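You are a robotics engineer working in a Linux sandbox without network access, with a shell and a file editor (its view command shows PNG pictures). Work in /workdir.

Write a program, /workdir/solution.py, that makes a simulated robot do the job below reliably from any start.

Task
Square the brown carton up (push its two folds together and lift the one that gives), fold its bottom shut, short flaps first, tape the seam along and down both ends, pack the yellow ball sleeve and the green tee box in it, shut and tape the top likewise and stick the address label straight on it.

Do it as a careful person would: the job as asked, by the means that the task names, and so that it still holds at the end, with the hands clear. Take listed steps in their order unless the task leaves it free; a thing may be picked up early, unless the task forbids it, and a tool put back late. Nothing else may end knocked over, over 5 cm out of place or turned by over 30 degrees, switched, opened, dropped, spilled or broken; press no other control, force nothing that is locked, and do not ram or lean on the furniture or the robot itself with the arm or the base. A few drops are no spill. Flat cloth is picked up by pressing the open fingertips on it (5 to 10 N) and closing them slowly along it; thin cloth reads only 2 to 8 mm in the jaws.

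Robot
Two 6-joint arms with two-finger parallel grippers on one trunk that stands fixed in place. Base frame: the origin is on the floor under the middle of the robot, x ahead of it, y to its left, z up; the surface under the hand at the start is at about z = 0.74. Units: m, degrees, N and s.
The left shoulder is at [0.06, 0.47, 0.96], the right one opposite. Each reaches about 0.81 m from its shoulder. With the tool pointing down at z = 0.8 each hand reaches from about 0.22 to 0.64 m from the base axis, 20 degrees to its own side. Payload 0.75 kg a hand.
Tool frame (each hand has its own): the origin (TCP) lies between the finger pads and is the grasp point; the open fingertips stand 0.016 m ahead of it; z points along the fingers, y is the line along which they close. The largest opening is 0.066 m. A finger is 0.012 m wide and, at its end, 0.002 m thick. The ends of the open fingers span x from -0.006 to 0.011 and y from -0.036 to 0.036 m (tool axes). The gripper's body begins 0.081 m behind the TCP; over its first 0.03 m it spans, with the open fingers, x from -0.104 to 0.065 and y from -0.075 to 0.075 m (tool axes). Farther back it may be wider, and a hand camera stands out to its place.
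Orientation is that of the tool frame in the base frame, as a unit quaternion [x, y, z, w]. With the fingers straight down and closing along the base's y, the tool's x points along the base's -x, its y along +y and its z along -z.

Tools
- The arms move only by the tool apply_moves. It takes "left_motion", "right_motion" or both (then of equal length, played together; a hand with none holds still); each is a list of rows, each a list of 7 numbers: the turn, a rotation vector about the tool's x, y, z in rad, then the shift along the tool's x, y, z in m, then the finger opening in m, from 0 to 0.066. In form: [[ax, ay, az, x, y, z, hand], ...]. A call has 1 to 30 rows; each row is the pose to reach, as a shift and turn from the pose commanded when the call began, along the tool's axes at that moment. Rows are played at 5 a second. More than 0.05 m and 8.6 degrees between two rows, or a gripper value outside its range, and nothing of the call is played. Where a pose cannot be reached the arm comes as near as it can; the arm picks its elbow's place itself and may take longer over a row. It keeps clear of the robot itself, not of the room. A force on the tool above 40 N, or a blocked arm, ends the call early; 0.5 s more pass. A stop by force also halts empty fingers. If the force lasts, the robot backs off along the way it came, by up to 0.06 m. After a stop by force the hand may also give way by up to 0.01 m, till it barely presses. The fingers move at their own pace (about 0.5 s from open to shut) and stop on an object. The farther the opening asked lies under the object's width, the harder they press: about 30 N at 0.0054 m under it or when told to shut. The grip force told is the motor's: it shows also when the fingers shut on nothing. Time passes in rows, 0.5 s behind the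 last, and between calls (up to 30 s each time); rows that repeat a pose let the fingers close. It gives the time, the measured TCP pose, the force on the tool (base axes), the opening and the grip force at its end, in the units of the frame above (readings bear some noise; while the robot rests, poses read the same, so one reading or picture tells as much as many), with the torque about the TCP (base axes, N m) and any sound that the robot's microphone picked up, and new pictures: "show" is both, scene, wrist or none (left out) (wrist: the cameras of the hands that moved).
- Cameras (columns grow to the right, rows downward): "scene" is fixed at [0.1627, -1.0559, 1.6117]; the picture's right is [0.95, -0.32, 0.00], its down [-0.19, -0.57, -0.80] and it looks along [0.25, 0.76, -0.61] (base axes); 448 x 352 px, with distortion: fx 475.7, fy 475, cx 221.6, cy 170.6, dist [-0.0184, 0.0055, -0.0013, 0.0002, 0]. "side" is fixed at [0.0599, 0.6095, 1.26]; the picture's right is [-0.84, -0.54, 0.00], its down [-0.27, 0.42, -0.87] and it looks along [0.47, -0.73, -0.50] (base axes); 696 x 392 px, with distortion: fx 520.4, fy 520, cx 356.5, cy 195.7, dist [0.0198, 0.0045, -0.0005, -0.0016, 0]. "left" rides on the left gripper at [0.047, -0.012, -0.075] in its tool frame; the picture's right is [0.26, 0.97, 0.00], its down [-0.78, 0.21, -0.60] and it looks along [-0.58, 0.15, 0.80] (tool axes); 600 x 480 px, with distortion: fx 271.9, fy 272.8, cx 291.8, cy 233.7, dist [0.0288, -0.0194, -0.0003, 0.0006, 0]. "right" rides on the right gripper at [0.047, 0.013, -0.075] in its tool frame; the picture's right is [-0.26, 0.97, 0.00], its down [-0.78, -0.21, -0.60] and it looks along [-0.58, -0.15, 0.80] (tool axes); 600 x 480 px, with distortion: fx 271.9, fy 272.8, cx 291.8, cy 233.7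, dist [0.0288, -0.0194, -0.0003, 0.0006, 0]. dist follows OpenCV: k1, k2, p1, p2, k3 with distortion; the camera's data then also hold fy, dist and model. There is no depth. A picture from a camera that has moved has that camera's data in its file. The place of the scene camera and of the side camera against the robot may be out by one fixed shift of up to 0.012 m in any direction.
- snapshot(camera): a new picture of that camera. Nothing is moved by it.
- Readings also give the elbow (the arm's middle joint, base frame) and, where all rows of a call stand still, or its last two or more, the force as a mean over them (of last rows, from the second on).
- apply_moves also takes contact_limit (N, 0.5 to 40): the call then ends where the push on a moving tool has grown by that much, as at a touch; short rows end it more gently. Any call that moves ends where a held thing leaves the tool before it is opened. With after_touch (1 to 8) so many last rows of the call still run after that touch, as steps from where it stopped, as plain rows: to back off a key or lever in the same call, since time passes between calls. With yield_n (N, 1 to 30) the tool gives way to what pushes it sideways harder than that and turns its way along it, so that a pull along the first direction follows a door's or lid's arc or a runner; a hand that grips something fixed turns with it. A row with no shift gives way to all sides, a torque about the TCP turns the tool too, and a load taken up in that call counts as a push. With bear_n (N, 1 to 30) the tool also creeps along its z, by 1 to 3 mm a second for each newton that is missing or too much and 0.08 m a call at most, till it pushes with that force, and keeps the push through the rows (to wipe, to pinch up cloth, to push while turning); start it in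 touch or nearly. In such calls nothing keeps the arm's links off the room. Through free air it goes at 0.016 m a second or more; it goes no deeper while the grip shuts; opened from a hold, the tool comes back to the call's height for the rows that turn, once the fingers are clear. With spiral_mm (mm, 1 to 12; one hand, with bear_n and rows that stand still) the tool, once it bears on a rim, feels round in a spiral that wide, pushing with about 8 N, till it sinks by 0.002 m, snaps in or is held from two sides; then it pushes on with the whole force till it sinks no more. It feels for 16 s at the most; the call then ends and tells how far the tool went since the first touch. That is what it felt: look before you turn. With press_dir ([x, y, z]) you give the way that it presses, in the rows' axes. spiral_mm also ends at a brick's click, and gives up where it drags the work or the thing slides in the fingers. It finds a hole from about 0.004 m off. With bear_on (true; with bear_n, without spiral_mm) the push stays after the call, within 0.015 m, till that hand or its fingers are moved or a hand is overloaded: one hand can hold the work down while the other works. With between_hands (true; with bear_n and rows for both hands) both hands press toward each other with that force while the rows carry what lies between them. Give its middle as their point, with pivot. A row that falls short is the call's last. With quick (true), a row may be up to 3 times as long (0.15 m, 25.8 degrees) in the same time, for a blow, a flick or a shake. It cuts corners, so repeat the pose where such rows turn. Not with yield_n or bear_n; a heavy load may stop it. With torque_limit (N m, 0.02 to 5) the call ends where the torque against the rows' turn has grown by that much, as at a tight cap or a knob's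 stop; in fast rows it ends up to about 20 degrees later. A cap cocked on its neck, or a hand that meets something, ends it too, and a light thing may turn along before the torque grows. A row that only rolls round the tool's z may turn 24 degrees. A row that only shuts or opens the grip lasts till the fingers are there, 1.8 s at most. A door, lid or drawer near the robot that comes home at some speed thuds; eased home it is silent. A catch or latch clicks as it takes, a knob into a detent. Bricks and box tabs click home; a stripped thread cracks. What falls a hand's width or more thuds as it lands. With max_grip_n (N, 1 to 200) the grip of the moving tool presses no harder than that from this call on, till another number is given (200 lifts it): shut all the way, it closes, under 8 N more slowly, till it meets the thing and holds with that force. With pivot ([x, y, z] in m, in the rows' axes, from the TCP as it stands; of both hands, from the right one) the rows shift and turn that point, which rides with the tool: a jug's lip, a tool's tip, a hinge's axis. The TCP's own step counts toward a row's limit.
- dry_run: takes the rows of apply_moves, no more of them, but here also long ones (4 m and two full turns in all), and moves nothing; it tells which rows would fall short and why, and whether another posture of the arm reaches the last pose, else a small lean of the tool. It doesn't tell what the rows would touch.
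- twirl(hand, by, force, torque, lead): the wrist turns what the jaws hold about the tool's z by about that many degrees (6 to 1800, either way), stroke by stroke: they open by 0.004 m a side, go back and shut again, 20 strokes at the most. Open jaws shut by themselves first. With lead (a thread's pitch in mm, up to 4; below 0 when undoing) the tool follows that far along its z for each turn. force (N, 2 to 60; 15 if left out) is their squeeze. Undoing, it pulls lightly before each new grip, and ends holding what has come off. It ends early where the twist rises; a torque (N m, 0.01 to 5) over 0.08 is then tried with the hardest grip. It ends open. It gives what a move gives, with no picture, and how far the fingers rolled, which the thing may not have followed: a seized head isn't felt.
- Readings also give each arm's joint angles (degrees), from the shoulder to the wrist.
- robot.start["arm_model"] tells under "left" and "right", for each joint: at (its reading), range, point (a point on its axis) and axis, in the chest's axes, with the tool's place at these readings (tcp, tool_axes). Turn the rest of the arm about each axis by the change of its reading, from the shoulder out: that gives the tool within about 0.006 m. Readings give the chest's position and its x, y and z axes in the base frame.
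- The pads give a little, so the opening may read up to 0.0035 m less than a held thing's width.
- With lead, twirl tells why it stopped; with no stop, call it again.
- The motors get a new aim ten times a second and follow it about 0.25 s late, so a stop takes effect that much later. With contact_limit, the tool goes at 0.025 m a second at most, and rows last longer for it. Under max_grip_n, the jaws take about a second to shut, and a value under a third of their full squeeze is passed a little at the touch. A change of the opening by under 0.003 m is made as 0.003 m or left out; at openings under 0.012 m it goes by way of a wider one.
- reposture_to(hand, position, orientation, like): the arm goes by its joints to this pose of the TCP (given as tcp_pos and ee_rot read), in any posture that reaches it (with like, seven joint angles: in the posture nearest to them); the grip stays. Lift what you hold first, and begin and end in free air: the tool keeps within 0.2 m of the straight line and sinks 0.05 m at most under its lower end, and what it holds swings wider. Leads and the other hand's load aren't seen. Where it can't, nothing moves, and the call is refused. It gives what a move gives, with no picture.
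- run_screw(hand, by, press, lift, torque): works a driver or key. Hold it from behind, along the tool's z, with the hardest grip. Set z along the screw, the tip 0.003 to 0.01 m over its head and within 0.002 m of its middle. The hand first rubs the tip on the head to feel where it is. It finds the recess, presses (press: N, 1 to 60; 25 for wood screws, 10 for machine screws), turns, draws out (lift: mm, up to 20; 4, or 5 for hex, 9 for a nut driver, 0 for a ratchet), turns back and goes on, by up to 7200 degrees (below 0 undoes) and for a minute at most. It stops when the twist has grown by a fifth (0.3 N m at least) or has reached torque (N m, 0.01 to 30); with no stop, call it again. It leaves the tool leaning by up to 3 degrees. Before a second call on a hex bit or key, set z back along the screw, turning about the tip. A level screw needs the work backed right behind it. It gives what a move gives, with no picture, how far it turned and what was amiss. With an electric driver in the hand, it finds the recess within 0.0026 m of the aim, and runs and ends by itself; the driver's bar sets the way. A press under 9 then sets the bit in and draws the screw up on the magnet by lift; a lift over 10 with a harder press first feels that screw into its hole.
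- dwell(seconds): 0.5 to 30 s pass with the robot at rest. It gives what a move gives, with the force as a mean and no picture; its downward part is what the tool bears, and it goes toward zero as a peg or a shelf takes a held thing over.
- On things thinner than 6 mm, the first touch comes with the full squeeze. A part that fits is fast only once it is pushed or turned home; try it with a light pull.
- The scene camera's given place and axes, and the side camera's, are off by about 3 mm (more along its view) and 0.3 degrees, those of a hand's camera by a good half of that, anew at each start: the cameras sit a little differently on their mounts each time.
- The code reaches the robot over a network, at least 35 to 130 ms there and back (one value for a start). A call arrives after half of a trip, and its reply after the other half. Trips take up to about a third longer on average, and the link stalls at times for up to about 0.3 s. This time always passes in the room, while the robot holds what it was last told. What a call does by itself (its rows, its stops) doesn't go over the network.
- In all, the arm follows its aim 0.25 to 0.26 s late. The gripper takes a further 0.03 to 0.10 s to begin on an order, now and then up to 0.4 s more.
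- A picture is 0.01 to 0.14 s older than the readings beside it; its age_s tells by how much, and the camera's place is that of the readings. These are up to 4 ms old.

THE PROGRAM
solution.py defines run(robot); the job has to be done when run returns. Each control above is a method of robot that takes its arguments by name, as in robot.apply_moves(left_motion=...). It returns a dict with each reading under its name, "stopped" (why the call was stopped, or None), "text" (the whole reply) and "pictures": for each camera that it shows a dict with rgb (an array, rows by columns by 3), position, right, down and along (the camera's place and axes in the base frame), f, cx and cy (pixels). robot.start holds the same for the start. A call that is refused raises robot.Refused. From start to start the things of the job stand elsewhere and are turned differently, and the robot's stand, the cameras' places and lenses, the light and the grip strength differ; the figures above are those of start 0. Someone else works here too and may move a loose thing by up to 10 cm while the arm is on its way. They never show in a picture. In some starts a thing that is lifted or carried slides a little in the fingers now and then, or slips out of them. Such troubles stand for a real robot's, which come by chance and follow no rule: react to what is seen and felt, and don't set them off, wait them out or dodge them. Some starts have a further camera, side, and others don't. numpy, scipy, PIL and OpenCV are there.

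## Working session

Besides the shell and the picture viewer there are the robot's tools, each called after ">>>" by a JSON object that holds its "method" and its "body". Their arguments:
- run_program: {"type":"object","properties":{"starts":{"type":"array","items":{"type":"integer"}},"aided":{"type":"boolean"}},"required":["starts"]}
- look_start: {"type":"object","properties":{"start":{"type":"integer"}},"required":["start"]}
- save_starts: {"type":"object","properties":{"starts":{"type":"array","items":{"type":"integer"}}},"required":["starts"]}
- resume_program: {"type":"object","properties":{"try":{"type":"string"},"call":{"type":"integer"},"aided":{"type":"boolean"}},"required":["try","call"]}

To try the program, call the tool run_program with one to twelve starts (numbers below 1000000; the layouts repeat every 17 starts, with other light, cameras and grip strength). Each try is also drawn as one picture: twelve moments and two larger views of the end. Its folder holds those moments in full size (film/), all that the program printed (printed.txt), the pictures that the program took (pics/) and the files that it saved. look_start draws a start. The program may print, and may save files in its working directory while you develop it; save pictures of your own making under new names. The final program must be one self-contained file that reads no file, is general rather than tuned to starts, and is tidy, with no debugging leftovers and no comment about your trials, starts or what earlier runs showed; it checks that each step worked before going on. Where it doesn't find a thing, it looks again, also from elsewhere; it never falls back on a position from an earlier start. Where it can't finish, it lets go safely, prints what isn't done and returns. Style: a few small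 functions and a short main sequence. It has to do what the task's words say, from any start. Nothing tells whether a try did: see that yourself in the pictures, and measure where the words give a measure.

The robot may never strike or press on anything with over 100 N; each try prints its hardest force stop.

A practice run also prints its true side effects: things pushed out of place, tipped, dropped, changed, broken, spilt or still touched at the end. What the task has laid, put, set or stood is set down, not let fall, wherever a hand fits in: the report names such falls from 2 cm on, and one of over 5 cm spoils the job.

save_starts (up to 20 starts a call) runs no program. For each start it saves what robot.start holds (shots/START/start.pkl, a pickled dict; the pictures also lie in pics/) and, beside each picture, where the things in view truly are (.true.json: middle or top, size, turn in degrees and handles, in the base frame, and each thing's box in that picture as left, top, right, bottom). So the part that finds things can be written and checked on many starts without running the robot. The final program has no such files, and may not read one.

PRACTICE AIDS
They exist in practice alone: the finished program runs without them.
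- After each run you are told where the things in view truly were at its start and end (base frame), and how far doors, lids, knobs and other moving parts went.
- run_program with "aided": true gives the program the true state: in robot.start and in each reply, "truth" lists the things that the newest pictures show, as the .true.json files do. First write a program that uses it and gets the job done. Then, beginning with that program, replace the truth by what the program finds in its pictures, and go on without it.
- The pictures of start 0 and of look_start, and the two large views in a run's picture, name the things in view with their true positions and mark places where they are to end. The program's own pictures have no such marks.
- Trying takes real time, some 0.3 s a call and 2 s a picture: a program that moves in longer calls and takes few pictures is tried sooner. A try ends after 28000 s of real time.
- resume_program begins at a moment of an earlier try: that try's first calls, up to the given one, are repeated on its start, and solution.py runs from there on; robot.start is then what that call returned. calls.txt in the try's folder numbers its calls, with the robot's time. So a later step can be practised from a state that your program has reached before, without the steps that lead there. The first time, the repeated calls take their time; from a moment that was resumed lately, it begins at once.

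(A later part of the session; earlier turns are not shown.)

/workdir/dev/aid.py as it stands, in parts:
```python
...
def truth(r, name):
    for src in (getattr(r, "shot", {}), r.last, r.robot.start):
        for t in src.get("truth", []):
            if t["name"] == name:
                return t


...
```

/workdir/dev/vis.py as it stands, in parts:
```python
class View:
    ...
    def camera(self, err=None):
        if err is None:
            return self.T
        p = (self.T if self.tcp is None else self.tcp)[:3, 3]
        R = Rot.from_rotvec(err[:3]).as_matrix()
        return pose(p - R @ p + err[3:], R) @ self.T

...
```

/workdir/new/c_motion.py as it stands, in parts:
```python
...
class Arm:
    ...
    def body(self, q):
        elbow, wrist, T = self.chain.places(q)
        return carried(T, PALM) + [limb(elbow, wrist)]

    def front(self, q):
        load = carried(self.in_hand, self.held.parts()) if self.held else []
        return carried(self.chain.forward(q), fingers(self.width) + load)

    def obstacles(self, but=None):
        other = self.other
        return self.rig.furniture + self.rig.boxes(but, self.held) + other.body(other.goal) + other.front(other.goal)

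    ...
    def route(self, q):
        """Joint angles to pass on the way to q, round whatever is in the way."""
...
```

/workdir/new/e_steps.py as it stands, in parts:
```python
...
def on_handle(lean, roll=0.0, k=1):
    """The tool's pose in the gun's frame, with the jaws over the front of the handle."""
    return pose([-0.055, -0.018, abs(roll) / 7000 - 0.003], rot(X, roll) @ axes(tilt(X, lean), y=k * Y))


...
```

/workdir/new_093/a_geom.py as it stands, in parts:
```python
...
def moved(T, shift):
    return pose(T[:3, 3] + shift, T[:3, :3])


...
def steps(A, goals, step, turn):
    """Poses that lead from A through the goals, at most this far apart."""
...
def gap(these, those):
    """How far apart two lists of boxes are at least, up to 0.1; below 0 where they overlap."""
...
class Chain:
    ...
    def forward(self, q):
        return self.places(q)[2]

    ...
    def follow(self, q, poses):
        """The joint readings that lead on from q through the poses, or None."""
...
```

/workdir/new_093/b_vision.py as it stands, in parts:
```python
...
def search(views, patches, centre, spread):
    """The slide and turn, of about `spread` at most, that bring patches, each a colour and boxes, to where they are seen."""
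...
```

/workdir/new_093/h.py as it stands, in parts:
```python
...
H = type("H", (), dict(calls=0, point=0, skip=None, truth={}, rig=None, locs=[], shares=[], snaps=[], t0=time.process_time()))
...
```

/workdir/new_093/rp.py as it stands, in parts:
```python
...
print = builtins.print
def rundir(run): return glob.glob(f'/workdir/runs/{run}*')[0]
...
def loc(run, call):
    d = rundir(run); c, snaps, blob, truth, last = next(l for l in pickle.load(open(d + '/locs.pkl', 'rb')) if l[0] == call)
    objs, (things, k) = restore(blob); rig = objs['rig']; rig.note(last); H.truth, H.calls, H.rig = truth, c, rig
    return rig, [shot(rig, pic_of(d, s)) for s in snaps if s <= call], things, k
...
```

```bash
cd /workdir && for s in 56 57 60 61 65 67; do echo "--- $s"; grep -E "tape_strip|put_down|gun|Beginning" runs/104_start$s/log.txt | grep -v LOST | grep -vE "shows|press l|cost" | sed -E 's/ (sc|ri|le|si)( (sc|ri|le|si))* d=/ d=/; s/ +/ /g; s/see tape_strip\///; s/\[-?[0-9] -?[0-9] -?[0-9]\] \[-?[0-9] -?[0-9] -?[0-9]\] //; s/sk [0-9]+ err [^w]*w[0-9]+( [bt]( [-0-9]+){4})*//' | cut -c1-210 | head -${N:-26}; done
```

```text
--- 56
 tape gun [514 -579 769] -6 err [-5 5 0] 1 tilt 0
== 11 tape_strip tape gun #506 t=638 cpu=108
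 #513 take_gun tape gun 0.93 d=5 [514 -581] -7 err [-5 3 0] -0 tilt 0
 #517 grasp r tape_strip/take_gun w=21.7 f=23
 #526 roll_up carton 0.8 0.07 0.08 0.18 0.25 0.76 0.8 0.87 0.88 0.85 0.42 0.14 0.92 d=6 [352 -123] 90  err [-6 -2 -0] dir -1 1 grip [-65 -18 -1] [ 0.73 -0.03 -0.68]
 #535 roll_along carton 0.84 0.88 d=3 [350 -125] 90  err [-4 -3 1] dir -1 1 grip [-68 -18 0] [ 0.73 -0.04 -0.68]
 #538 press r tape_strip/roll_along [0 0 -1] [1. 2. 6.]
 #545 roll_along carton 0.97 0.95 d=2 [351 -125] 90  err [-5 -2 -1] dir -0 0 grip [-68 -18 -0] [ 0.72 -0.02 -0.69]
== 14 tape_strip tape gun #655 t=801 cpu=135
 #662 take_gun tape gun 0.92 d=6 [509 -578] -6 err [-5 4 0] 0 tilt 0
 #666 grasp r tape_strip/take_gun w=21.7 f=23
 #675 roll_up carton 0.81 0.87 d=3 [350 -124] 88  err [-7 -2 -2] dir 1 -2 grip [-64 -20 4] [ 0.66 0.02 -0.75]
 #684 roll_along carton 0.77 0.11 0.09 0.12 0.21 0.63 0.77 0.77 0.79 0.26 0.09 0.07 0.88 d=4 [353 -124] 88  err [-1 -3 0] dir 0 2 grip [-66 -19 5] [ 0.71 -0.03 -0.71]
 #687 press r tape_strip/roll_along [0 0 -2] [1. 3. 6.]
 #694 roll_along carton 0.91 0.94 d=2 [353 -125] 88  err [-4 -1 -1] dir -0 0 grip [-67 -17 5] [ 0.68 -0.03 -0.73]
== 25 tape_strip tape gun #976 t=1181 cpu=161
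 #984 take_gun tape gun 0.93 d=7 [508 -578] -6 err [-5 3 0] -0 tilt 0
 #988 grasp r tape_strip/take_gun w=21.7 f=23
 #997 roll_up carton 0.85 0.91 d=5 [352 -127] 89  err [-4 1 -2] dir 1 -0 grip [-61 -18 -1] [ 0.65 -0. -0.76]
 #1006 roll_along carton 0.89 0.92 d=2 [353 -127] 90  err [-3 2 -1] dir 0 0 grip [-64 -16 -1] [ 0.65 -0.02 -0.76]
 #1009 press r tape_strip/roll_along [0 0 -4] [ 0. -1. 5.]
 #1016 roll_along carton 0.94 0.94 d=2 [354 -127] 90  err [-5 1 -0] dir -0 0 grip [-64 -16 -2] [ 0.65 -0.02 -0.76]
== 28 tape_strip tape gun #1130 t=1345 cpu=186
 #1137 take_gun tape gun 0.94 d=7 [508 -577] -6 err [-5 3 0] -0 tilt 0
 #1141 grasp r tape_strip/take_gun w=21.7 f=23
 #1150 roll_up carton 0.85 0.92 d=2 [354 -128] 89  err [-4 1 -2] dir 1 0 grip [-60 -17 -1] [ 0.65 -0. -0.76]
--- 57
 tape gun [463 -665 769] 39 err [-4 0 0] 1 tilt 0
Beginning a step anew, as a move ended early (stopped in row 5 (left hand): the held thing left the tool; the commanded pose is now the measured one).
== 11 tape_strip tape gun #489 t=625 cpu=105
 #497 take_gun tape gun 0.86 d=5 [462 -668] 38 err [-5 -3 0] -0 tilt 0
 #501 grasp r tape_strip/take_gun w=21.6 f=25
 #509 roll_up carton 0.0 0.0 0.02 0.02 0.0 0.0 0.0 0.01 0.0 0.0 0.0 0.0 0.6 0.6 0.6 0.6 d=6 [382 -91] 91  err [-81 139 155] dir -46 -2 grip [-61 -18 -5] [ 0.24 -0. -0.97]
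Beginning a step anew, as the gun has turned in the fingers.
 #510 STOP put_down/travel stopped (right hand): the held thing left the tool; the commanded pose is now the measured one
 #569 see tape tape gun 0.0 0.05 0.93 d=504 [306 -647] 145 err [-26 -34 2] -1 tilt 176
Beginning a step anew, as the tape gun is not to be seen.
 #595 see tape tape gun 0.18 0.24 0.7 0.25 d=483 [488 -733] -34 
Beginning a step anew, as the tape gun is not to be seen.
 #630 see tape tape gun 0.21 0.19 0.58 0.65 d=164 [490 -734] -34 err [158 -121 2] 0 tilt 176
Beginning a step anew, as the tape gun is not to be seen.
 #649 see tape tape gun 0.44 0.59 0.5 0.59 d=517 [305 -649] 145 err [-27 -36 2] -1 tilt 176
Beginning a step anew, as the tape gun is not to be seen.
 #675 see tape tape gun 0.19 0.62 0.19 0.24 d=485 [488 -737] -36 
Beginning a step anew, as the tape gun is not to be seen.
 #706 see tape tape gun 0.0 0.93 d=519 [305 -646] 145 err [-27 -33 2] -1 tilt 176
FAILED #713 <run_path>.Failed: the tape gun is not to be seen
--- 60
 tape gun [471 -503 769] 19 err [2 5 0] 1 tilt 0
== 11 tape_strip tape gun #420 t=582 cpu=103
 #427 take_gun tape gun 0.91 d=6 [469 -507] 18 err [0 1 0] 0 tilt 0
 #431 grasp r tape_strip/take_gun w=21.8 f=33
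 #440 roll_up carton 0.93 0.94 d=10 [370 -45] 90  err [1 1 -1] dir -1 -0 grip [-59 -16 -3] [ 0.65 -0.03 -0.76]
 #449 roll_along carton 0.76 0.1 0.07 0.18 0.75 0.7 0.76 0.7 0.55 0.25 0.14 0.07 0.9 d=5 [372 -41] 90  err [1 2 -0] dir -0 -0 grip [-60 -15 -2] [ 0.66 -0.04 -0.75]
 #452 press r tape_strip/roll_along [0 0 -2] [1. 2. 5.]
 #458 roll_along carton 0.96 0.96 d=5 [371 -43] 91  err [0 0 -1] dir -1 -0 grip [-61 -16 -2] [ 0.65 -0.04 -0.76]
== 14 tape_strip tape gun #568 t=750 cpu=131
 #574 take_gun tape gun 0.92 d=4 [468 -502] 20 err [1 1 0] 1 tilt 0
 #578 grasp r tape_strip/take_gun w=21.8 f=33
 #587 roll_up carton 0.82 0.84 d=4 [367 -48] 87  err [-1 1 -2] dir -2 -2 grip [-59 -15 2] [ 0.68 0. -0.74]
 #596 roll_along carton 0.76 0.05 0.05 0.2 0.62 0.71 0.76 0.76 0.76 0.66 0.14 0.17 0.85 d=3 [369 -46] 87  err [3 -1 -1] dir -0 1 grip [-62 -16 6] [ 0.73 -0.02 -0.69]
 #599 press r tape_strip/roll_along [0 0 -2] [1. 1. 2.]
 #605 roll_along carton 0.8 0.06 0.11 0.23 0.4 0.81 0.8 0.76 0.36 0.49 0.14 0.02 0.9 d=3 [367 -46] 87  err [-1 -0 -2] dir -1 -1 grip [-62 -16 3] [ 0.7 -0.01 -0.72]
== 25 tape_strip tape gun #884 t=1144 cpu=160
 #891 take_gun tape gun 0.92 d=3 [471 -504] 19 err [0 1 0] 1 tilt 0
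 #895 grasp r tape_strip/take_gun w=21.8 f=33
 #905 roll_up carton 0.95 0.95 d=3 [373 -49] 90  err [1 2 -1] dir -1 -0 grip [-59 -15 -2] [ 0.65 -0.02 -0.76]
 #914 roll_along carton 0.87 0.93 d=5 [372 -47] 91  err [1 2 -1] dir -1 -1 grip [-61 -15 0] [ 0.65 -0.04 -0.76]
 #917 press r tape_strip/roll_along [0 0 -5] [1. 1. 6.]
 #923 roll_along carton 0.85 0.94 d=3 [372 -48] 90  err [-0 1 0] dir -1 -1 grip [-64 -16 -1] [ 0.65 -0.04 -0.76]
== 28 tape_strip tape gun #1033 t=1312 cpu=185
 #1039 take_gun tape gun 0.92 d=5 [468 -503] 18 err [1 1 0] 0 tilt 0
 #1043 grasp r tape_strip/take_gun w=21.8 f=33
 #1052 roll_up carton 0.94 0.95 d=2 [368 -47] 88  err [1 2 -1] dir -1 -1 grip [-58 -15 -3] [ 0.65 -0.02 -0.76]
--- 61
 tape gun [626 -550 769] -5 err [1 2 0] 0 tilt 0
== 11 tape_strip tape gun #432 t=598 cpu=109
 #439 take_gun tape gun 0.93 d=1 [626 -551] -5 err [1 1 0] -0 tilt 0
 #443 grasp r tape_strip/take_gun w=21.6 f=33
 #452 roll_up carton 0.81 0.88 d=7 [411 -36] 91  err [2 -1 -0] dir -0 -1 grip [-57 -17 -1] [ 0.63 -0.01 -0.77]
 #461 roll_along carton 0.73 0.06 0.08 0.06 0.33 0.59 0.73 0.79 0.58 0.16 0.05 0.04 0.85 d=5 [414 -33] 91  err [3 -1 1] dir 1 0 grip [-59 -18 0] [ 0.67 -0.05 -0.74]
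 #463 press r tape_strip/roll_along [0 0 0] [0. 1. 6.]
 #469 roll_along carton 0.93 0.97 d=1 [414 -33] 91  err [3 -1 -0] dir 0 0 grip [-59 -18 -0] [ 0.66 -0.05 -0.75]
== 14 tape_strip tape gun #582 t=770 cpu=135
 #588 take_gun tape gun 0.94 d=4 [624 -551] -4 err [1 2 0] 0 tilt 0
 #592 grasp r tape_strip/take_gun w=21.6 f=33
 #605 roll_up carton 0.15 0.76 0.88 0.9 0.94 0.92 0.15 0.08 0.07 0.04 0.03 0.03 0.95 d=1 [409 -35] 89  err [2 -1 1] dir -0 -0 grip [-56 -18 -1] [ 0.33 -0.05 -0.94]
Beginning a step anew, as the gun has turned in the fingers.
 #618 see tape tape gun 0.98 d=3 [626 -552] -4 err [1 1 0] 2 tilt 0
 #625 take_gun tape gun 0.92 d=2 [626 -552] -5 err [1 1 0] 1 tilt 0
 #629 grasp r tape_strip/take_gun w=21.6 f=33
 #639 roll_up carton 0.86 0.94 d=2 [409 -36] 90  err [1 -1 0] dir -1 -2 grip [-57 -17 -1] [ 0.64 -0.01 -0.77]
 #648 roll_along carton 0.8 0.94 d=1 [409 -37] 90  err [2 -0 0] dir -1 0 grip [-59 -15 -1] [ 0.65 -0.03 -0.76]
 #651 press r tape_strip/roll_along [0 0 -2] [2. 4. 6.]
 #657 roll_along carton 0.99 0.98 d=1 [409 -37] 90  err [1 -1 0] dir -2 1 grip [-60 -14 -3] [ 0.65 -0.02 -0.76]
== 25 tape_strip tape gun #931 t=1205 cpu=162
 #938 take_gun tape gun 0.93 d=7 [623 -545] -4 err [1 1 0] 1 tilt 0
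 #942 grasp r tape_strip/take_gun w=21.6 f=33
 #952 roll_up carton 0.86 0.96 d=3 [413 -39] 90  err [0 0 2] dir -0 -1 grip [-56 -16 -4] [ 0.64 0.01 -0.77]
 #960 roll_along carton 0.87 0.92 d=2 [413 -39] 90  err [1 1 2] dir 1 0 grip [-58 -16 -4] [ 0.65 0.01 -0.76]
 #962 press r tape_strip/roll_along [0 0 -1] [-1. 0. 6.]
--- 65
 tape gun [549 -489 769] 24 err [1 -4 0] 1 tilt 0
== 11 tape_strip tape gun #416 t=553 cpu=105
 #423 take_gun tape gun 0.82 d=3 [550 -489] 23 err [2 -4 0] -0 tilt 0
 #427 grasp r tape_strip/take_gun w=21.8 f=33
 #436 roll_up carton 0.84 0.89 d=11 [412 -32] 91  err [1 -4 -3] dir -1 -0 grip [-62 -15 -2] [ 0.64 -0.02 -0.77]
 #445 roll_along carton 0.81 0.9 d=2 [412 -32] 91  err [2 -3 -3] dir -1 -0 grip [-64 -15 -1] [ 0.64 -0.02 -0.77]
 #448 press r tape_strip/roll_along [0 0 -4] [2. 3. 7.]
 #454 roll_along carton 0.86 0.96 d=5 [413 -32] 91  err [2 -3 -3] dir -1 -1 grip [-65 -15 -1] [ 0.63 -0.03 -0.78]
== 14 tape_strip tape gun #567 t=717 cpu=129
 #573 take_gun tape gun 0.85 d=7 [545 -486] 22 err [4 -3 0] -1 tilt 0
 #577 grasp r tape_strip/take_gun w=21.8 f=34
 #592 roll_up carton 0.06 0.63 0.4 0.15 0.08 0.1 0.06 0.07 0.07 0.07 0.09 0.08 0.81 d=3 [410 -36] 90  err [3 -5 -5] dir 3 4 grip [-51 -19 -1] [ 0.06 -0.03 -1. ]
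Beginning a step anew, as the gun has turned in the fingers.
 #604 see tape tape gun 0.94 d=3 [552 -487] 23 err [1 -3 0] 0 tilt 0
 #611 take_gun tape gun 0.82 d=2 [552 -488] 23 err [1 -4 0] -0 tilt 0
 #615 grasp r tape_strip/take_gun w=21.8 f=33
Beginning a step anew, as the right arm was stopped on its way.
 #641 see tape tape gun 0.0 0.42 0.57 0.37 d=337 [460 -469] 74 
Beginning a step anew, as the tape gun is not to be seen.
 #661 see tape tape gun 0.55 0.56 0.55 0.57 d=13 [454 -477] 72 
Beginning a step anew, as the tape gun is not to be seen.
 #681 see tape tape gun 0.57 0.57 0.54 0.53 d=3 [454 -478] 71 
Beginning a step anew, as the tape gun is not to be seen.
 #701 see tape tape gun 0.62 0.54 0.55 0.57 d=1 [454 -478] 71 
Beginning a step anew, as the tape gun is not to be seen.
 #721 see tape tape gun 0.58 0.59 0.56 0.57 d=2 [453 -477] 72 
--- 67
 tape gun [478 -674 769] -13 err [4 -0 0] 0 tilt 0
== 11 tape_strip tape gun #460 t=636 cpu=110
 #468 take_gun tape gun 0.93 d=2 [478 -675] -13 err [4 -1 0] -0 tilt 0
 #472 grasp r tape_strip/take_gun w=21.7 f=32
 #481 roll_up carton 0.94 0.92 d=10 [401 -32] 91  err [3 0 -1] dir -0 -1 grip [-59 -16 -0] [ 0.63 -0.01 -0.78]
 #490 roll_along carton 0.87 0.89 d=2 [402 -33] 91  err [4 1 -1] dir -0 -1 grip [-61 -14 1] [ 0.63 -0.01 -0.78]
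 #492 press r tape_strip/roll_along [0 0 -1] [2. 3. 5.]
 #498 roll_along carton 0.93 0.95 d=3 [402 -32] 91  err [3 1 1] dir -0 -1 grip [-60 -14 -1] [ 0.63 -0.01 -0.77]
== 14 tape_strip tape gun #611 t=808 cpu=134
 #618 take_gun tape gun 0.91 d=8 [478 -668] -13 err [4 -1 0] -0 tilt 0
 #622 grasp r tape_strip/take_gun w=21.7 f=32
 #631 roll_up carton 0.87 0.94 d=3 [397 -36] 89  err [2 1 -1] dir -0 -1 grip [-58 -15 -2] [ 0.64 -0. -0.77]
 #640 roll_along carton 0.86 0.93 d=2 [398 -37] 89  err [2 2 -1] dir 0 0 grip [-60 -14 -3] [ 0.64 -0.01 -0.77]
 #643 press r tape_strip/roll_along [0 0 -2] [1. 0. 3.]
 #649 roll_along carton 0.95 0.95 d=1 [398 -36] 89  err [3 1 1] dir -0 -0 grip [-60 -14 -2] [ 0.64 -0.01 -0.77]
== 25 tape_strip tape gun #925 t=1206 cpu=157
 #933 take_gun tape gun 0.95 d=9 [477 -666] -12 err [4 -1 0] -0 tilt 0
 #937 grasp r tape_strip/take_gun w=21.7 f=32
 #945 roll_up carton 0.76 0.1 0.09 0.15 0.49 0.88 0.76 0.88 0.91 0.65 0.13 0.09 0.91 d=7 [404 -37] 90  err [4 -2 -0] dir 0 2 grip [-56 -17 -2] [ 0.67 -0.02 -0.74]
 #954 roll_along carton 0.9 0.95 d=1 [403 -37] 90  err [3 -0 0] dir 2 -0 grip [-57 -18 -1] [ 0.67 -0.01 -0.74]
 #956 press r tape_strip/roll_along [0 0 -1] [-1. -1. 6.]
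 #962 roll_along carton 0.96 0.97 d=2 [404 -37] 90  err [4 -0 2] dir 2 -0 grip [-58 -18 0] [ 0.66 -0.01 -0.75]
== 28 tape_strip tape gun #1075 t=1377 cpu=182
 #1082 take_gun tape gun 0.97 d=7 [475 -671] -11 err [3 -0 0] 0 tilt 0
 #1086 grasp r tape_strip/take_gun w=21.7 f=30
 #1094 roll_up carton 0.94 0.94 d=13 [392 -36] 92  err [2 -0 -0] dir -0 -1 grip [-57 -16 -1] [ 0.64 0.01 -0.77]
```

```bash
cd /workdir/runs && ls 104_start60 104_start60/film; for x in "57 499 511" "60 1060 1074" "65 575 593" "65 613 622" "61 590 606" "56 515 552"; do set -- $x; echo "--- $1: $(awk -v a=$2 -v b=$3 '$1>=a && $1<=b {printf "%s:%s:%s ", $1, $2, substr($NF,1,4)}' 104_start$1/calls.txt)"; done; head -3 104_start60/calls.txt; grep -A3 -E "#(1052|1061|1064|107[0-2]) " 104_start60/log.txt | cut -c1-250 | head -20
```

```text
104_start60:
calls.txt
film
film.png
locs.pkl
log.txt
pics
printed.txt
solution.py
state01.bin
state02.bin
state03.bin
state04.bin
state05.bin
state06.bin
state07.bin
state08.bin
state09.bin
state10.bin
state11.bin
state12.bin
state13.bin
state14.bin
state15.bin
state16.bin
state17.bin
state18.bin
state19.bin
state20.bin
state21.bin
state22.bin
state23.bin
state24.bin
state25.bin
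state26.bin
state27.bin
state28.bin

104_start60/film:
00_0s.png
01_263s.png
02_617s.png
03_817s.png
04_927s.png
05_1084s.png
06_1239s.png
07_1276s.png
08_1334s.png
09_1391s.png
10_1416s.png
11_1425s.png
--- 57: 499:634.1:appl 500:636.5:appl 501:637.6:appl 502:640.6:appl 503:641.6:appl 504:643.3:repo 505:645.0:repo 506:646.0:dwel 507:646.1:snap 508:646.1:snap 509:646.2:snap 510:651.9:repo 511:652.9:appl 
--- 60: 1060:1346.0:snap 1061:1348.5:appl 1062:1349.5:appl 1063:1350.5:appl 1064:1354.3:appl 1065:1357.5:appl 1066:1358.6:dwel 1067:1358.7:snap 1068:1358.8:snap 1069:1358.9:snap 1070:1362.0:repo 1071:1364.0:repo 1072:1365.2:repo 1073:1366.2:appl 1074:1367.8:appl 
--- 65: 575:724.3:appl 576:726.7:appl 577:727.8:appl 578:730.8:appl 579:731.8:appl 580:732.7:appl 581:734.9:repo 582:736.0:repo 583:736.9:repo 584:737.9:repo 585:738.8:repo 586:740.0:repo 587:741.1:repo 588:742.6:repo 589:743.6:dwel 590:743.7:snap 591:743.8:snap 592:743.9:snap 593:748.9:repo 
--- 65: 613:770.4:appl 614:772.8:appl 615:773.9:appl 616:777.1:appl 617:778.0:appl 618:779.9:repo 619:782.0:repo 620:783.5:repo 621:784.5:appl 622:786.0:appl 
--- 61: 590:776.7:appl 591:779.1:appl 592:780.3:appl 593:783.4:appl 594:784.4:appl 595:786.4:repo 596:787.7:repo 597:788.8:repo 598:789.8:repo 599:791.1:repo 600:792.3:repo 601:793.9:repo 602:794.9:dwel 603:795.0:snap 604:795.2:snap 605:795.3:snap 606:799.8:repo 
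--- 56: 515:645.7:appl 516:648.0:appl 517:649.2:appl 518:652.1:appl 519:653.1:appl 520:654.8:repo 521:656.3:repo 522:657.3:repo 523:658.4:dwel 524:658.4:snap 525:658.5:snap 526:658.6:snap 527:663.0:appl 528:664.4:appl 529:668.6:appl 530:670.5:appl 531:671.6:dwel 532:671.7:snap 533:671.7:snap 534:671.8:snap 535:671.9:snap 536:674.5:appl 537:675.5:appl 538:676.5:appl 539:680.2:appl 540:683.4:appl 541:684.5:dwel 542:684.5:snap 543:684.6:snap 544:684.7:snap 545:684.8:snap 546:687.4:repo 547:688.9:repo 548:691.7:appl 549:693.0:appl 550:694.2:appl 551:695.8:appl 552:697.9:repo 
1 1.7 s reposture_to
2 2.9 s reposture_to
3 4.1 s reposture_to
  #1052 see tape_strip/roll_up carton 0.94 0.95 sc le si d=2 [-2 -1 2] [0 0 0] [368 -47] 88 sk 90  err [-1 3 2] -1 w90 b - - 90 90 t 91 90 90 90 err [1 2 -1] dir -1 -1 grip [-58 -15 -3] [ 0.65 -0.02 -0.76]
  #1060 see tape_strip/roll_along carton 0.81 0.91 sc le si d=2 [1 -0 -1] [0 0 0] [367 -46] 89 sk 90  err [-2 4 2] -0 w90 b - - 90 90 t 91 90 90 90 err [1 2 -1] dir -1 -0 grip [-59 -15 -3] [ 0.65 -0.03 -0.76]
  #1063 press r tape_strip/roll_along [0 0 -4] [0. 2. 7.]
  #1065 move/play heard: snap
--
  #1072 travel/repose heard: thud
  #1072 STOP put_down/travel stopped (right hand): the held thing left the tool; the commanded pose is now the measured one
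  r tape_strip/put_down cost 0.21 [] [-23   1 135  54  28 -85]
Beginning a step anew, as the right arm was stopped on its way.
  #1079 LOST tape tape gun [0.0, 0.31, 0.02, 0.02] ri le si  err [-51 180 2] 71 tilt 174
```

```bash
cd /workdir/runs && for d in 093_start{36,44,45,46} 104_start{56,57,60,61,65,67}; do echo "--- $d"; grep -E "^  r tape_strip/(take_gun|roll_up|put_down)|^  r (tape/)?put_down" $d/log.txt | sed -E 's/  r tape_strip\///; s/ +/ /g; s/ cost//; s/\[\] //' | awk '{printf "%s | ", $0} /put_down/ {print ""}' | head -3; echo; done
```

```text
--- 093_start36
take_gun -0.20 [34] [-13 3 114 0 60 -20] | roll_up 0.18 [ 49 -11 102 -44 57 -119] | put_down 0.35 [ -19 0 136 -132 -21 112] | 
take_gun -0.22 [34] [-13 4 113 0 61 -20] | roll_up 0.18 [ 50 -12 102 -45 58 -117] | put_down 0.39 [ -18 0 136 -132 -20 113] | 
take_gun -0.20 [34] [-13 3 114 0 60 -20] | roll_up 0.17 [ 48 -11 115 -52 47 -106] | put_down 0.35 [ -19 0 136 -131 -20 111] | 

--- 093_start44
take_gun -0.55 [26] [-10 29 76 -1 76 -9] | roll_up 0.17 [ 52 -8 98 -46 61 -119] | put_down 0.12 [-11 22 99 4 34 -12] | 
take_gun -0.57 [26] [-10 28 76 -1 76 -9] | roll_up 0.17 [ 52 -9 100 -46 62 -118] | put_down 0.13 [-11 22 99 4 34 -13] | 
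take_gun inf None False | take_gun inf None False | take_gun inf None False | take_gun inf None False | take_gun inf None False | take_gun inf None False | 
--- 093_start45
take_gun -0.65 [34] [-12 7 110 2 61 -32] | roll_up 0.17 [ 55 -13 103 -45 61 -111] | put_down 0.22 [-21 5 130 55 25 -86] | 
take_gun -0.67 [34] [-12 7 109 2 61 -32] | roll_up 0.17 [ 57 -13 103 -46 64 -109] | put_down 0.23 [-20 5 130 54 25 -83] | 
take_gun -0.64 [34] [-12 7 109 2 60 -32] | roll_up 0.16 [ 54 -11 115 -52 51 -100] | put_down 0.21 [-20 5 129 53 25 -84] | 

--- 093_start46
take_gun -0.67 [34] [-19 13 100 -4 66 -27] | roll_up 0.18 [ 52 -9 99 -48 61 -112] | put_down 0.20 [-26 10 122 44 27 -74] | 
take_gun -0.69 [34] [-19 13 100 -4 67 -27] | roll_up 0.18 [ 53 -9 99 -48 61 -112] | put_down 0.20 [-26 10 122 45 27 -74] | 
take_gun -0.66 [34] [-19 13 101 -4 66 -27] | roll_up 0.17 [ 52 -8 111 -55 52 -100] | put_down 0.19 [-26 11 122 44 27 -73] | 

--- 104_start56
take_gun -0.24 [18, 0] [-16 9 106 -5 63 -8] | roll_up 0.17 [ 50 -29 116 -47 59 -118] | put_down 0.27 [-17 4 116 1 41 -13] | 
take_gun -0.24 [18, 0] [-16 9 106 -5 63 -8] | roll_up 0.17 [ 53 -29 116 -49 62 -114] | put_down 0.23 [-17 5 116 1 39 -13] | 
take_gun -0.21 [18, 0] [-16 9 106 -5 63 -8] | roll_up 0.18 [ 50 -28 130 -54 50 -105] | put_down 0.27 [-17 7 117 1 36 -13] | 

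--- 104_start57
take_gun -0.68 [34, 0] [-39 19 92 5 68 -79] | roll_up 0.18 [ 45 -21 110 -38 56 -123] | take_gun -0.37 [18, 0] [-35 15 98 5 66 -2] | take_gun -0.38 [18, 0] [-35 15 97 5 66 -2] | take_gun -0.38 [18, 0] [-35 15 98 5 66 0] | 
--- 104_start60
take_gun -0.65 [34, 0] [-13 2 116 -1 62 -30] | roll_up 0.18 [ 56 -15 105 -48 64 -109] | put_down 0.22 [-22 0 135 54 28 -85] | 
take_gun -0.67 [34, 0] [-13 2 115 -1 63 -30] | roll_up 0.18 [ 60 -15 105 -50 69 -105] | put_down 0.22 [-22 0 135 52 28 -83] | 
take_gun -0.64 [34, 0] [-13 2 115 -1 62 -30] | roll_up 0.17 [ 56 -13 117 -54 55 -97] | put_down 0.21 [-23 0 135 53 28 -86] | 

--- 104_start61
take_gun -0.54 [26, 0] [-11 28 77 -1 75 -9] | roll_up 0.17 [ 51 -8 98 -46 61 -119] | put_down 0.11 [-11 23 98 5 34 -14] | 
take_gun -0.57 [26, 0] [-11 28 76 -1 76 -9] | roll_up 0.17 [ 52 -9 99 -46 62 -118] | take_gun -0.57 [26, 0] [-11 28 77 -1 76 -9] | roll_up 0.17 [ 52 -9 99 -46 62 -118] | put_down 0.14 [-11 23 99 4 33 -13] | 
take_gun -0.53 [26, 0] [-10 28 78 -1 75 -9] | roll_up 0.17 [ 51 -7 111 -53 52 -106] | put_down 0.12 [-11 23 99 5 34 -13] | 

--- 104_start65
take_gun -0.68 [34, 0] [-10 16 96 2 68 -34] | roll_up 0.17 [ 50 -8 98 -43 60 -117] | put_down 0.19 [-17 12 119 47 30 -77] | 
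take_gun -0.70 [34, 0] [-10 16 96 2 68 -33] | roll_up 0.17 [ 51 -9 99 -43 61 -116] | take_gun -0.70 [34, 0] [ -9 16 96 2 68 -33] | roll_up 0.17 [ 50 -9 99 -43 60 -118] | take_gun -0.70 [34, 0] [-13 13 101 2 66 -87] | take_gun -0.70 [34, 0] [-14 12 102 2 66 -86] | take_gun -0.70 [34, 0] [-15 11 103 2 66 -86] | take_gun -0.70 [34, 0] [-15 12 103 2 66 -86] | take_gun -0.70 [34, 0] [-14 11 103 2 66 -86] | 
--- 104_start67
take_gun -0.42 [34, 0] [-32 10 105 1 66 -15] | roll_up 0.18 [ 51 -9 99 -44 62 -112] | put_down 0.47 [-37 5 129 45 20 -57] | 
take_gun -0.44 [34, 0] [-32 10 104 1 67 -15] | roll_up 0.18 [ 54 -10 100 -45 65 -108] | put_down 0.45 [-37 6 128 44 20 -57] | 
take_gun -0.41 [34, 0] [-32 10 105 1 65 -15] | roll_up 0.17 [ 51 -9 112 -51 53 -99] | put_down 0.41 [-37 6 128 45 21 -58] | 
```

```bash
cd /workdir/runs && grep -c REFUSED 104_start*/log.txt; grep -h REFUSED 104_start6[015]/log.txt | cut -c1-250 | head; for x in "60 458 466" "60 605 612" "60 923 931" "60 431 440" "60 578 587" "60 1043 1052"; do set -- $x; echo "--- $1: $(awk -v a=$2 -v b=$3 '$1>=a && $1<=b {printf "%s:%s:%s ", $1, $2, substr($NF,1,4)}' 104_start$1/calls.txt)"; done
```

```text
104_start54/log.txt:0
104_start56/log.txt:1
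104_start57/log.txt:2
104_start60/log.txt:1
104_start61/log.txt:8
104_start65/log.txt:5
104_start67/log.txt:5
  #637 REFUSED reposture_to it found no way there; nothing moved
  #595 REFUSED reposture_to it found no way there; nothing moved
  #596 REFUSED reposture_to it found no way there; nothing moved
  #598 REFUSED reposture_to it found no way there; nothing moved
  #598 REFUSED reposture_to it found no way there; nothing moved
  #689 REFUSED reposture_to it found no way there; nothing moved
  #691 REFUSED reposture_to it found no way there; nothing moved
  #1119 REFUSED reposture_to it found no way there; nothing moved
  #1174 REFUSED reposture_to it found no way there; nothing moved
  #581 REFUSED reposture_to it found no way there; nothing moved
--- 60: 458:632.5:snap 459:635.8:repo 460:637.1:repo 461:639.5:appl 462:640.9:appl 463:642.5:appl 464:644.1:appl 465:646.2:repo 466:647.3:dwel 
--- 60: 605:798.9:snap 606:803.4:repo 607:805.1:repo 608:806.4:repo 609:808.8:appl 610:810.2:appl 611:812.2:appl 612:813.9:appl 
--- 60: 923:1193.5:snap 924:1196.5:repo 925:1198.3:repo 926:1199.5:repo 927:1201.9:appl 928:1203.3:appl 929:1204.9:appl 930:1206.5:appl 931:1208.5:repo 
--- 60: 431:594.5:appl 432:597.5:appl 433:598.4:appl 434:600.6:repo 435:602.6:repo 436:604.0:repo 437:605.1:dwel 438:605.2:snap 439:605.3:snap 440:605.4:snap 
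--- 60: 578:760.8:appl 579:763.8:appl 580:764.8:appl 581:766.6:repo 582:768.3:repo 583:770.0:repo 584:771.0:dwel 585:771.2:snap 586:771.3:snap 587:771.4:snap 
--- 60: 1043:1323.1:appl 1044:1326.3:appl 1045:1327.3:appl 1046:1329.4:repo 1047:1331.0:repo 1048:1332.6:repo 1049:1333.7:dwel 1050:1333.8:snap 1051:1333.9:snap 1052:1334.0:snap 
```

```bash
cd /workdir/new && cat > t11.py <<'EOF'
from rp import *
import re, sys
def lines(r, pat): return [int(re.search(r'#(\d+)',l)[1]) for l in open(rundir(r)+'/log.txt') if re.search(pat,l)]
def show(arm, a, b, n=9):
    boxes=arm.obstacles(); out=[]
    for q in np.linspace(a,b,n):
        T=arm.chain.forward(q)@arm.in_hand
        out.append('%4.0f/%5.2f,%5.2f'%(1000*gap(arm.body(q)+arm.front(q),boxes),T[2,2],T[2,1]))
    print('   ',*out)
for r,c in (('104_start65',592),('104_start61',605),('104_start57',509),('104_start60',1052),('104_start65',436)):
    rig,views,things,k=loc(r,c); arm=rig.right
    qb=arm.goal.copy()
    take=max(x for x in lines(r,'see .*take_gun') if x<c)
    rig0,_,_,_=loc(r,take); gun=rig0.gun
    lean=float(re.findall(r'take_gun cost \S+ \[(\d+)',open(rundir(r)+'/log.txt').read())[0])
    qa=arm.chain.follow(rig0.right.goal, steps(rig0.right.aim,[gun.T@on_handle(lean), moved(gun.T@on_handle(lean),0.12*Z)],0.02,5))[-1]
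    print(r,np.degrees(qa).round(),np.degrees(qb).round()); show(arm,qa,qb)
    for t in range(3):
        arm.goal=qa; route=arm.route(qb); print('  route',*[np.degrees(q).round().astype(int) for q in route[:-1]])
        if len(route)==1: break
        print('     min z %.2f'%min((arm.chain.forward(q)@arm.in_hand)[2,2] for a,b in zip([qa]+route,route) for q in np.linspace(a,b,9)))
EOF
python3 t11.py
```

```text
104_start65 [-17.  12. 117.  45.  31. -74.] [  51.   -9.   99.  -43.   61. -116.]
     100/ 1.00, 0.00  100/ 0.98,-0.16  100/ 0.92,-0.30   34/ 0.82,-0.39   -5/ 0.69,-0.41  -12/ 0.53,-0.38   -0/ 0.36,-0.29   20/ 0.18,-0.16   39/-0.00,-0.00
  route [ 45 -18  97 -46  68 -71] [ 49 -13  96 -56  69 -85]
     min z -0.14
  route [  41  -10   90  -52   68 -145]
     min z -0.09
  route [  49  -18   80  -42   46 -130]
     min z -0.48
104_start61 [-11.  22.  97.   5.  36. -13.] [  52.   -9.   99.  -46.   62. -118.]
      78/ 0.98, 0.00   71/ 0.95,-0.19   12/ 0.87,-0.36   61/ 0.75,-0.47   89/ 0.60,-0.52   20/ 0.44,-0.49  -15/ 0.27,-0.38    4/ 0.12,-0.21   39/-0.00,-0.00
  route [-12   1  72  26  81 -23] [  55   -6  100  -59   79 -121]
     min z -0.06
  route [ 37 -11  99 -57  82 -81]
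     min z -0.06
  route [-29  -1 107   2  59 -51]
     min z -0.00
104_start57 [ -49.   22.  101.   44.   60. -109.] [  45.  -21.  110.  -38.   56. -123.]
      72/ 1.00,-0.00   93/ 0.97,-0.09   82/ 0.91,-0.16   75/ 0.81,-0.20   76/ 0.69,-0.22   67/ 0.54,-0.20   56/ 0.37,-0.15   49/ 0.19,-0.08   39/-0.00,-0.00
  route
104_start60 [-22.  -0. 134.  50.  29. -80.] [ 59. -13. 117. -55.  59. -94.]
     100/ 1.00, 0.00   96/ 0.98,-0.12   79/ 0.93,-0.22   35/ 0.85,-0.28    9/ 0.74,-0.30   10/ 0.59,-0.27   24/ 0.41,-0.21   38/ 0.21,-0.11   39/-0.00, 0.00
  route [-34 -14 121 -19  39 -73]
     min z -0.00
  route [ -22  -16  120   22   30 -101]
     min z -0.00
  route [  64  -28  113  -48   22 -134] [  57  -15  116  -58   56 -104]
     min z -0.47
104_start65 [-17.  12. 117.  45.  31. -74.] [  50.   -8.   98.  -43.   60. -117.]
     100/ 1.00, 0.00  100/ 0.98,-0.17  100/ 0.91,-0.30   33/ 0.82,-0.39   -5/ 0.69,-0.42  -11/ 0.53,-0.39    2/ 0.36,-0.29   21/ 0.18,-0.16   39/ 0.00, 0.00
  route [  32  -18   90  -52   48 -120]
     min z -0.43
  route [-17  -6 117  50  22 -73] [  41  -14   95  -36   59 -117]
     min z -0.01
  route [ -20    8  108   80   55 -123] [  55  -25   92  -23   68 -140]
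     min z 0.00
```

```bash
cd /workdir/new && cat > t12.py <<'EOF'
from rp import *
for r,c in (('104_start57',497),('104_start57',576),('104_start60',1083),('104_start60',1097),('104_start65',649)):
    rig,views,things,k=loc(r,c)
    t=H.truth['red tape gun']; print(r,c,{a:b for a,b in t.items() if a not in ('box',)})
ims=[]
for r,c in (('104_start57',576),('104_start57',583),('104_start60',1088),('104_start65',649),('104_start65',656),('104_start57',497)):
    rig,views,things,k=loc(r,c)
    v=next(v for v in views if v.camera.name=='right'); ims.append(cv2.resize(v.rgb,None,fx=0.75,fy=0.75))
cv2.imwrite('/workdir/v/a.png',np.vstack([np.hstack(ims[:3]),np.hstack(ims[3:])])[...,::-1])
EOF
python3 t12.py
```

```text
104_start57 497 {'name': 'red tape gun', 'centre': [0.467, -0.665, 0.769], 'size': [0.307, 0.125, 0.058], 'yaw': 38.0, 'tilt': 0, 'foot_top_z': [0.74, 0.798], 'handles': [[0.403, -0.736, 0.769]], 'call': 497}
104_start57 576 {'name': 'red tape gun', 'centre': [0.332, -0.613, 0.767], 'size': [0.307, 0.125, 0.058], 'yaw': 146.0, 'tilt': 176, 'foot_top_z': [0.727, 0.808], 'handles': [[0.4, -0.68, 0.761]], 'call': 576}
104_start60 1083 {'name': 'red tape gun', 'centre': [0.58, -0.676, 0.767], 'size': [0.307, 0.125, 0.058], 'yaw': -52.0, 'tilt': 175, 'foot_top_z': [0.725, 0.809], 'handles': [[0.535, -0.592, 0.761]], 'call': 1083}
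104_start60 1097 {'name': 'red tape gun', 'centre': [0.582, -0.672, 0.767], 'size': [0.307, 0.125, 0.058], 'yaw': -52.0, 'tilt': 175, 'foot_top_z': [0.726, 0.809], 'handles': [[0.538, -0.588, 0.761]], 'call': 1097}
104_start65 649 {'name': 'red tape gun', 'centre': [0.438, -0.476, 0.789], 'size': [0.307, 0.125, 0.058], 'yaw': 89.0, 'tilt': 90, 'foot_top_z': [0.676, 0.903], 'handles': [[0.437, -0.569, 0.772]], 'call': 649}
```

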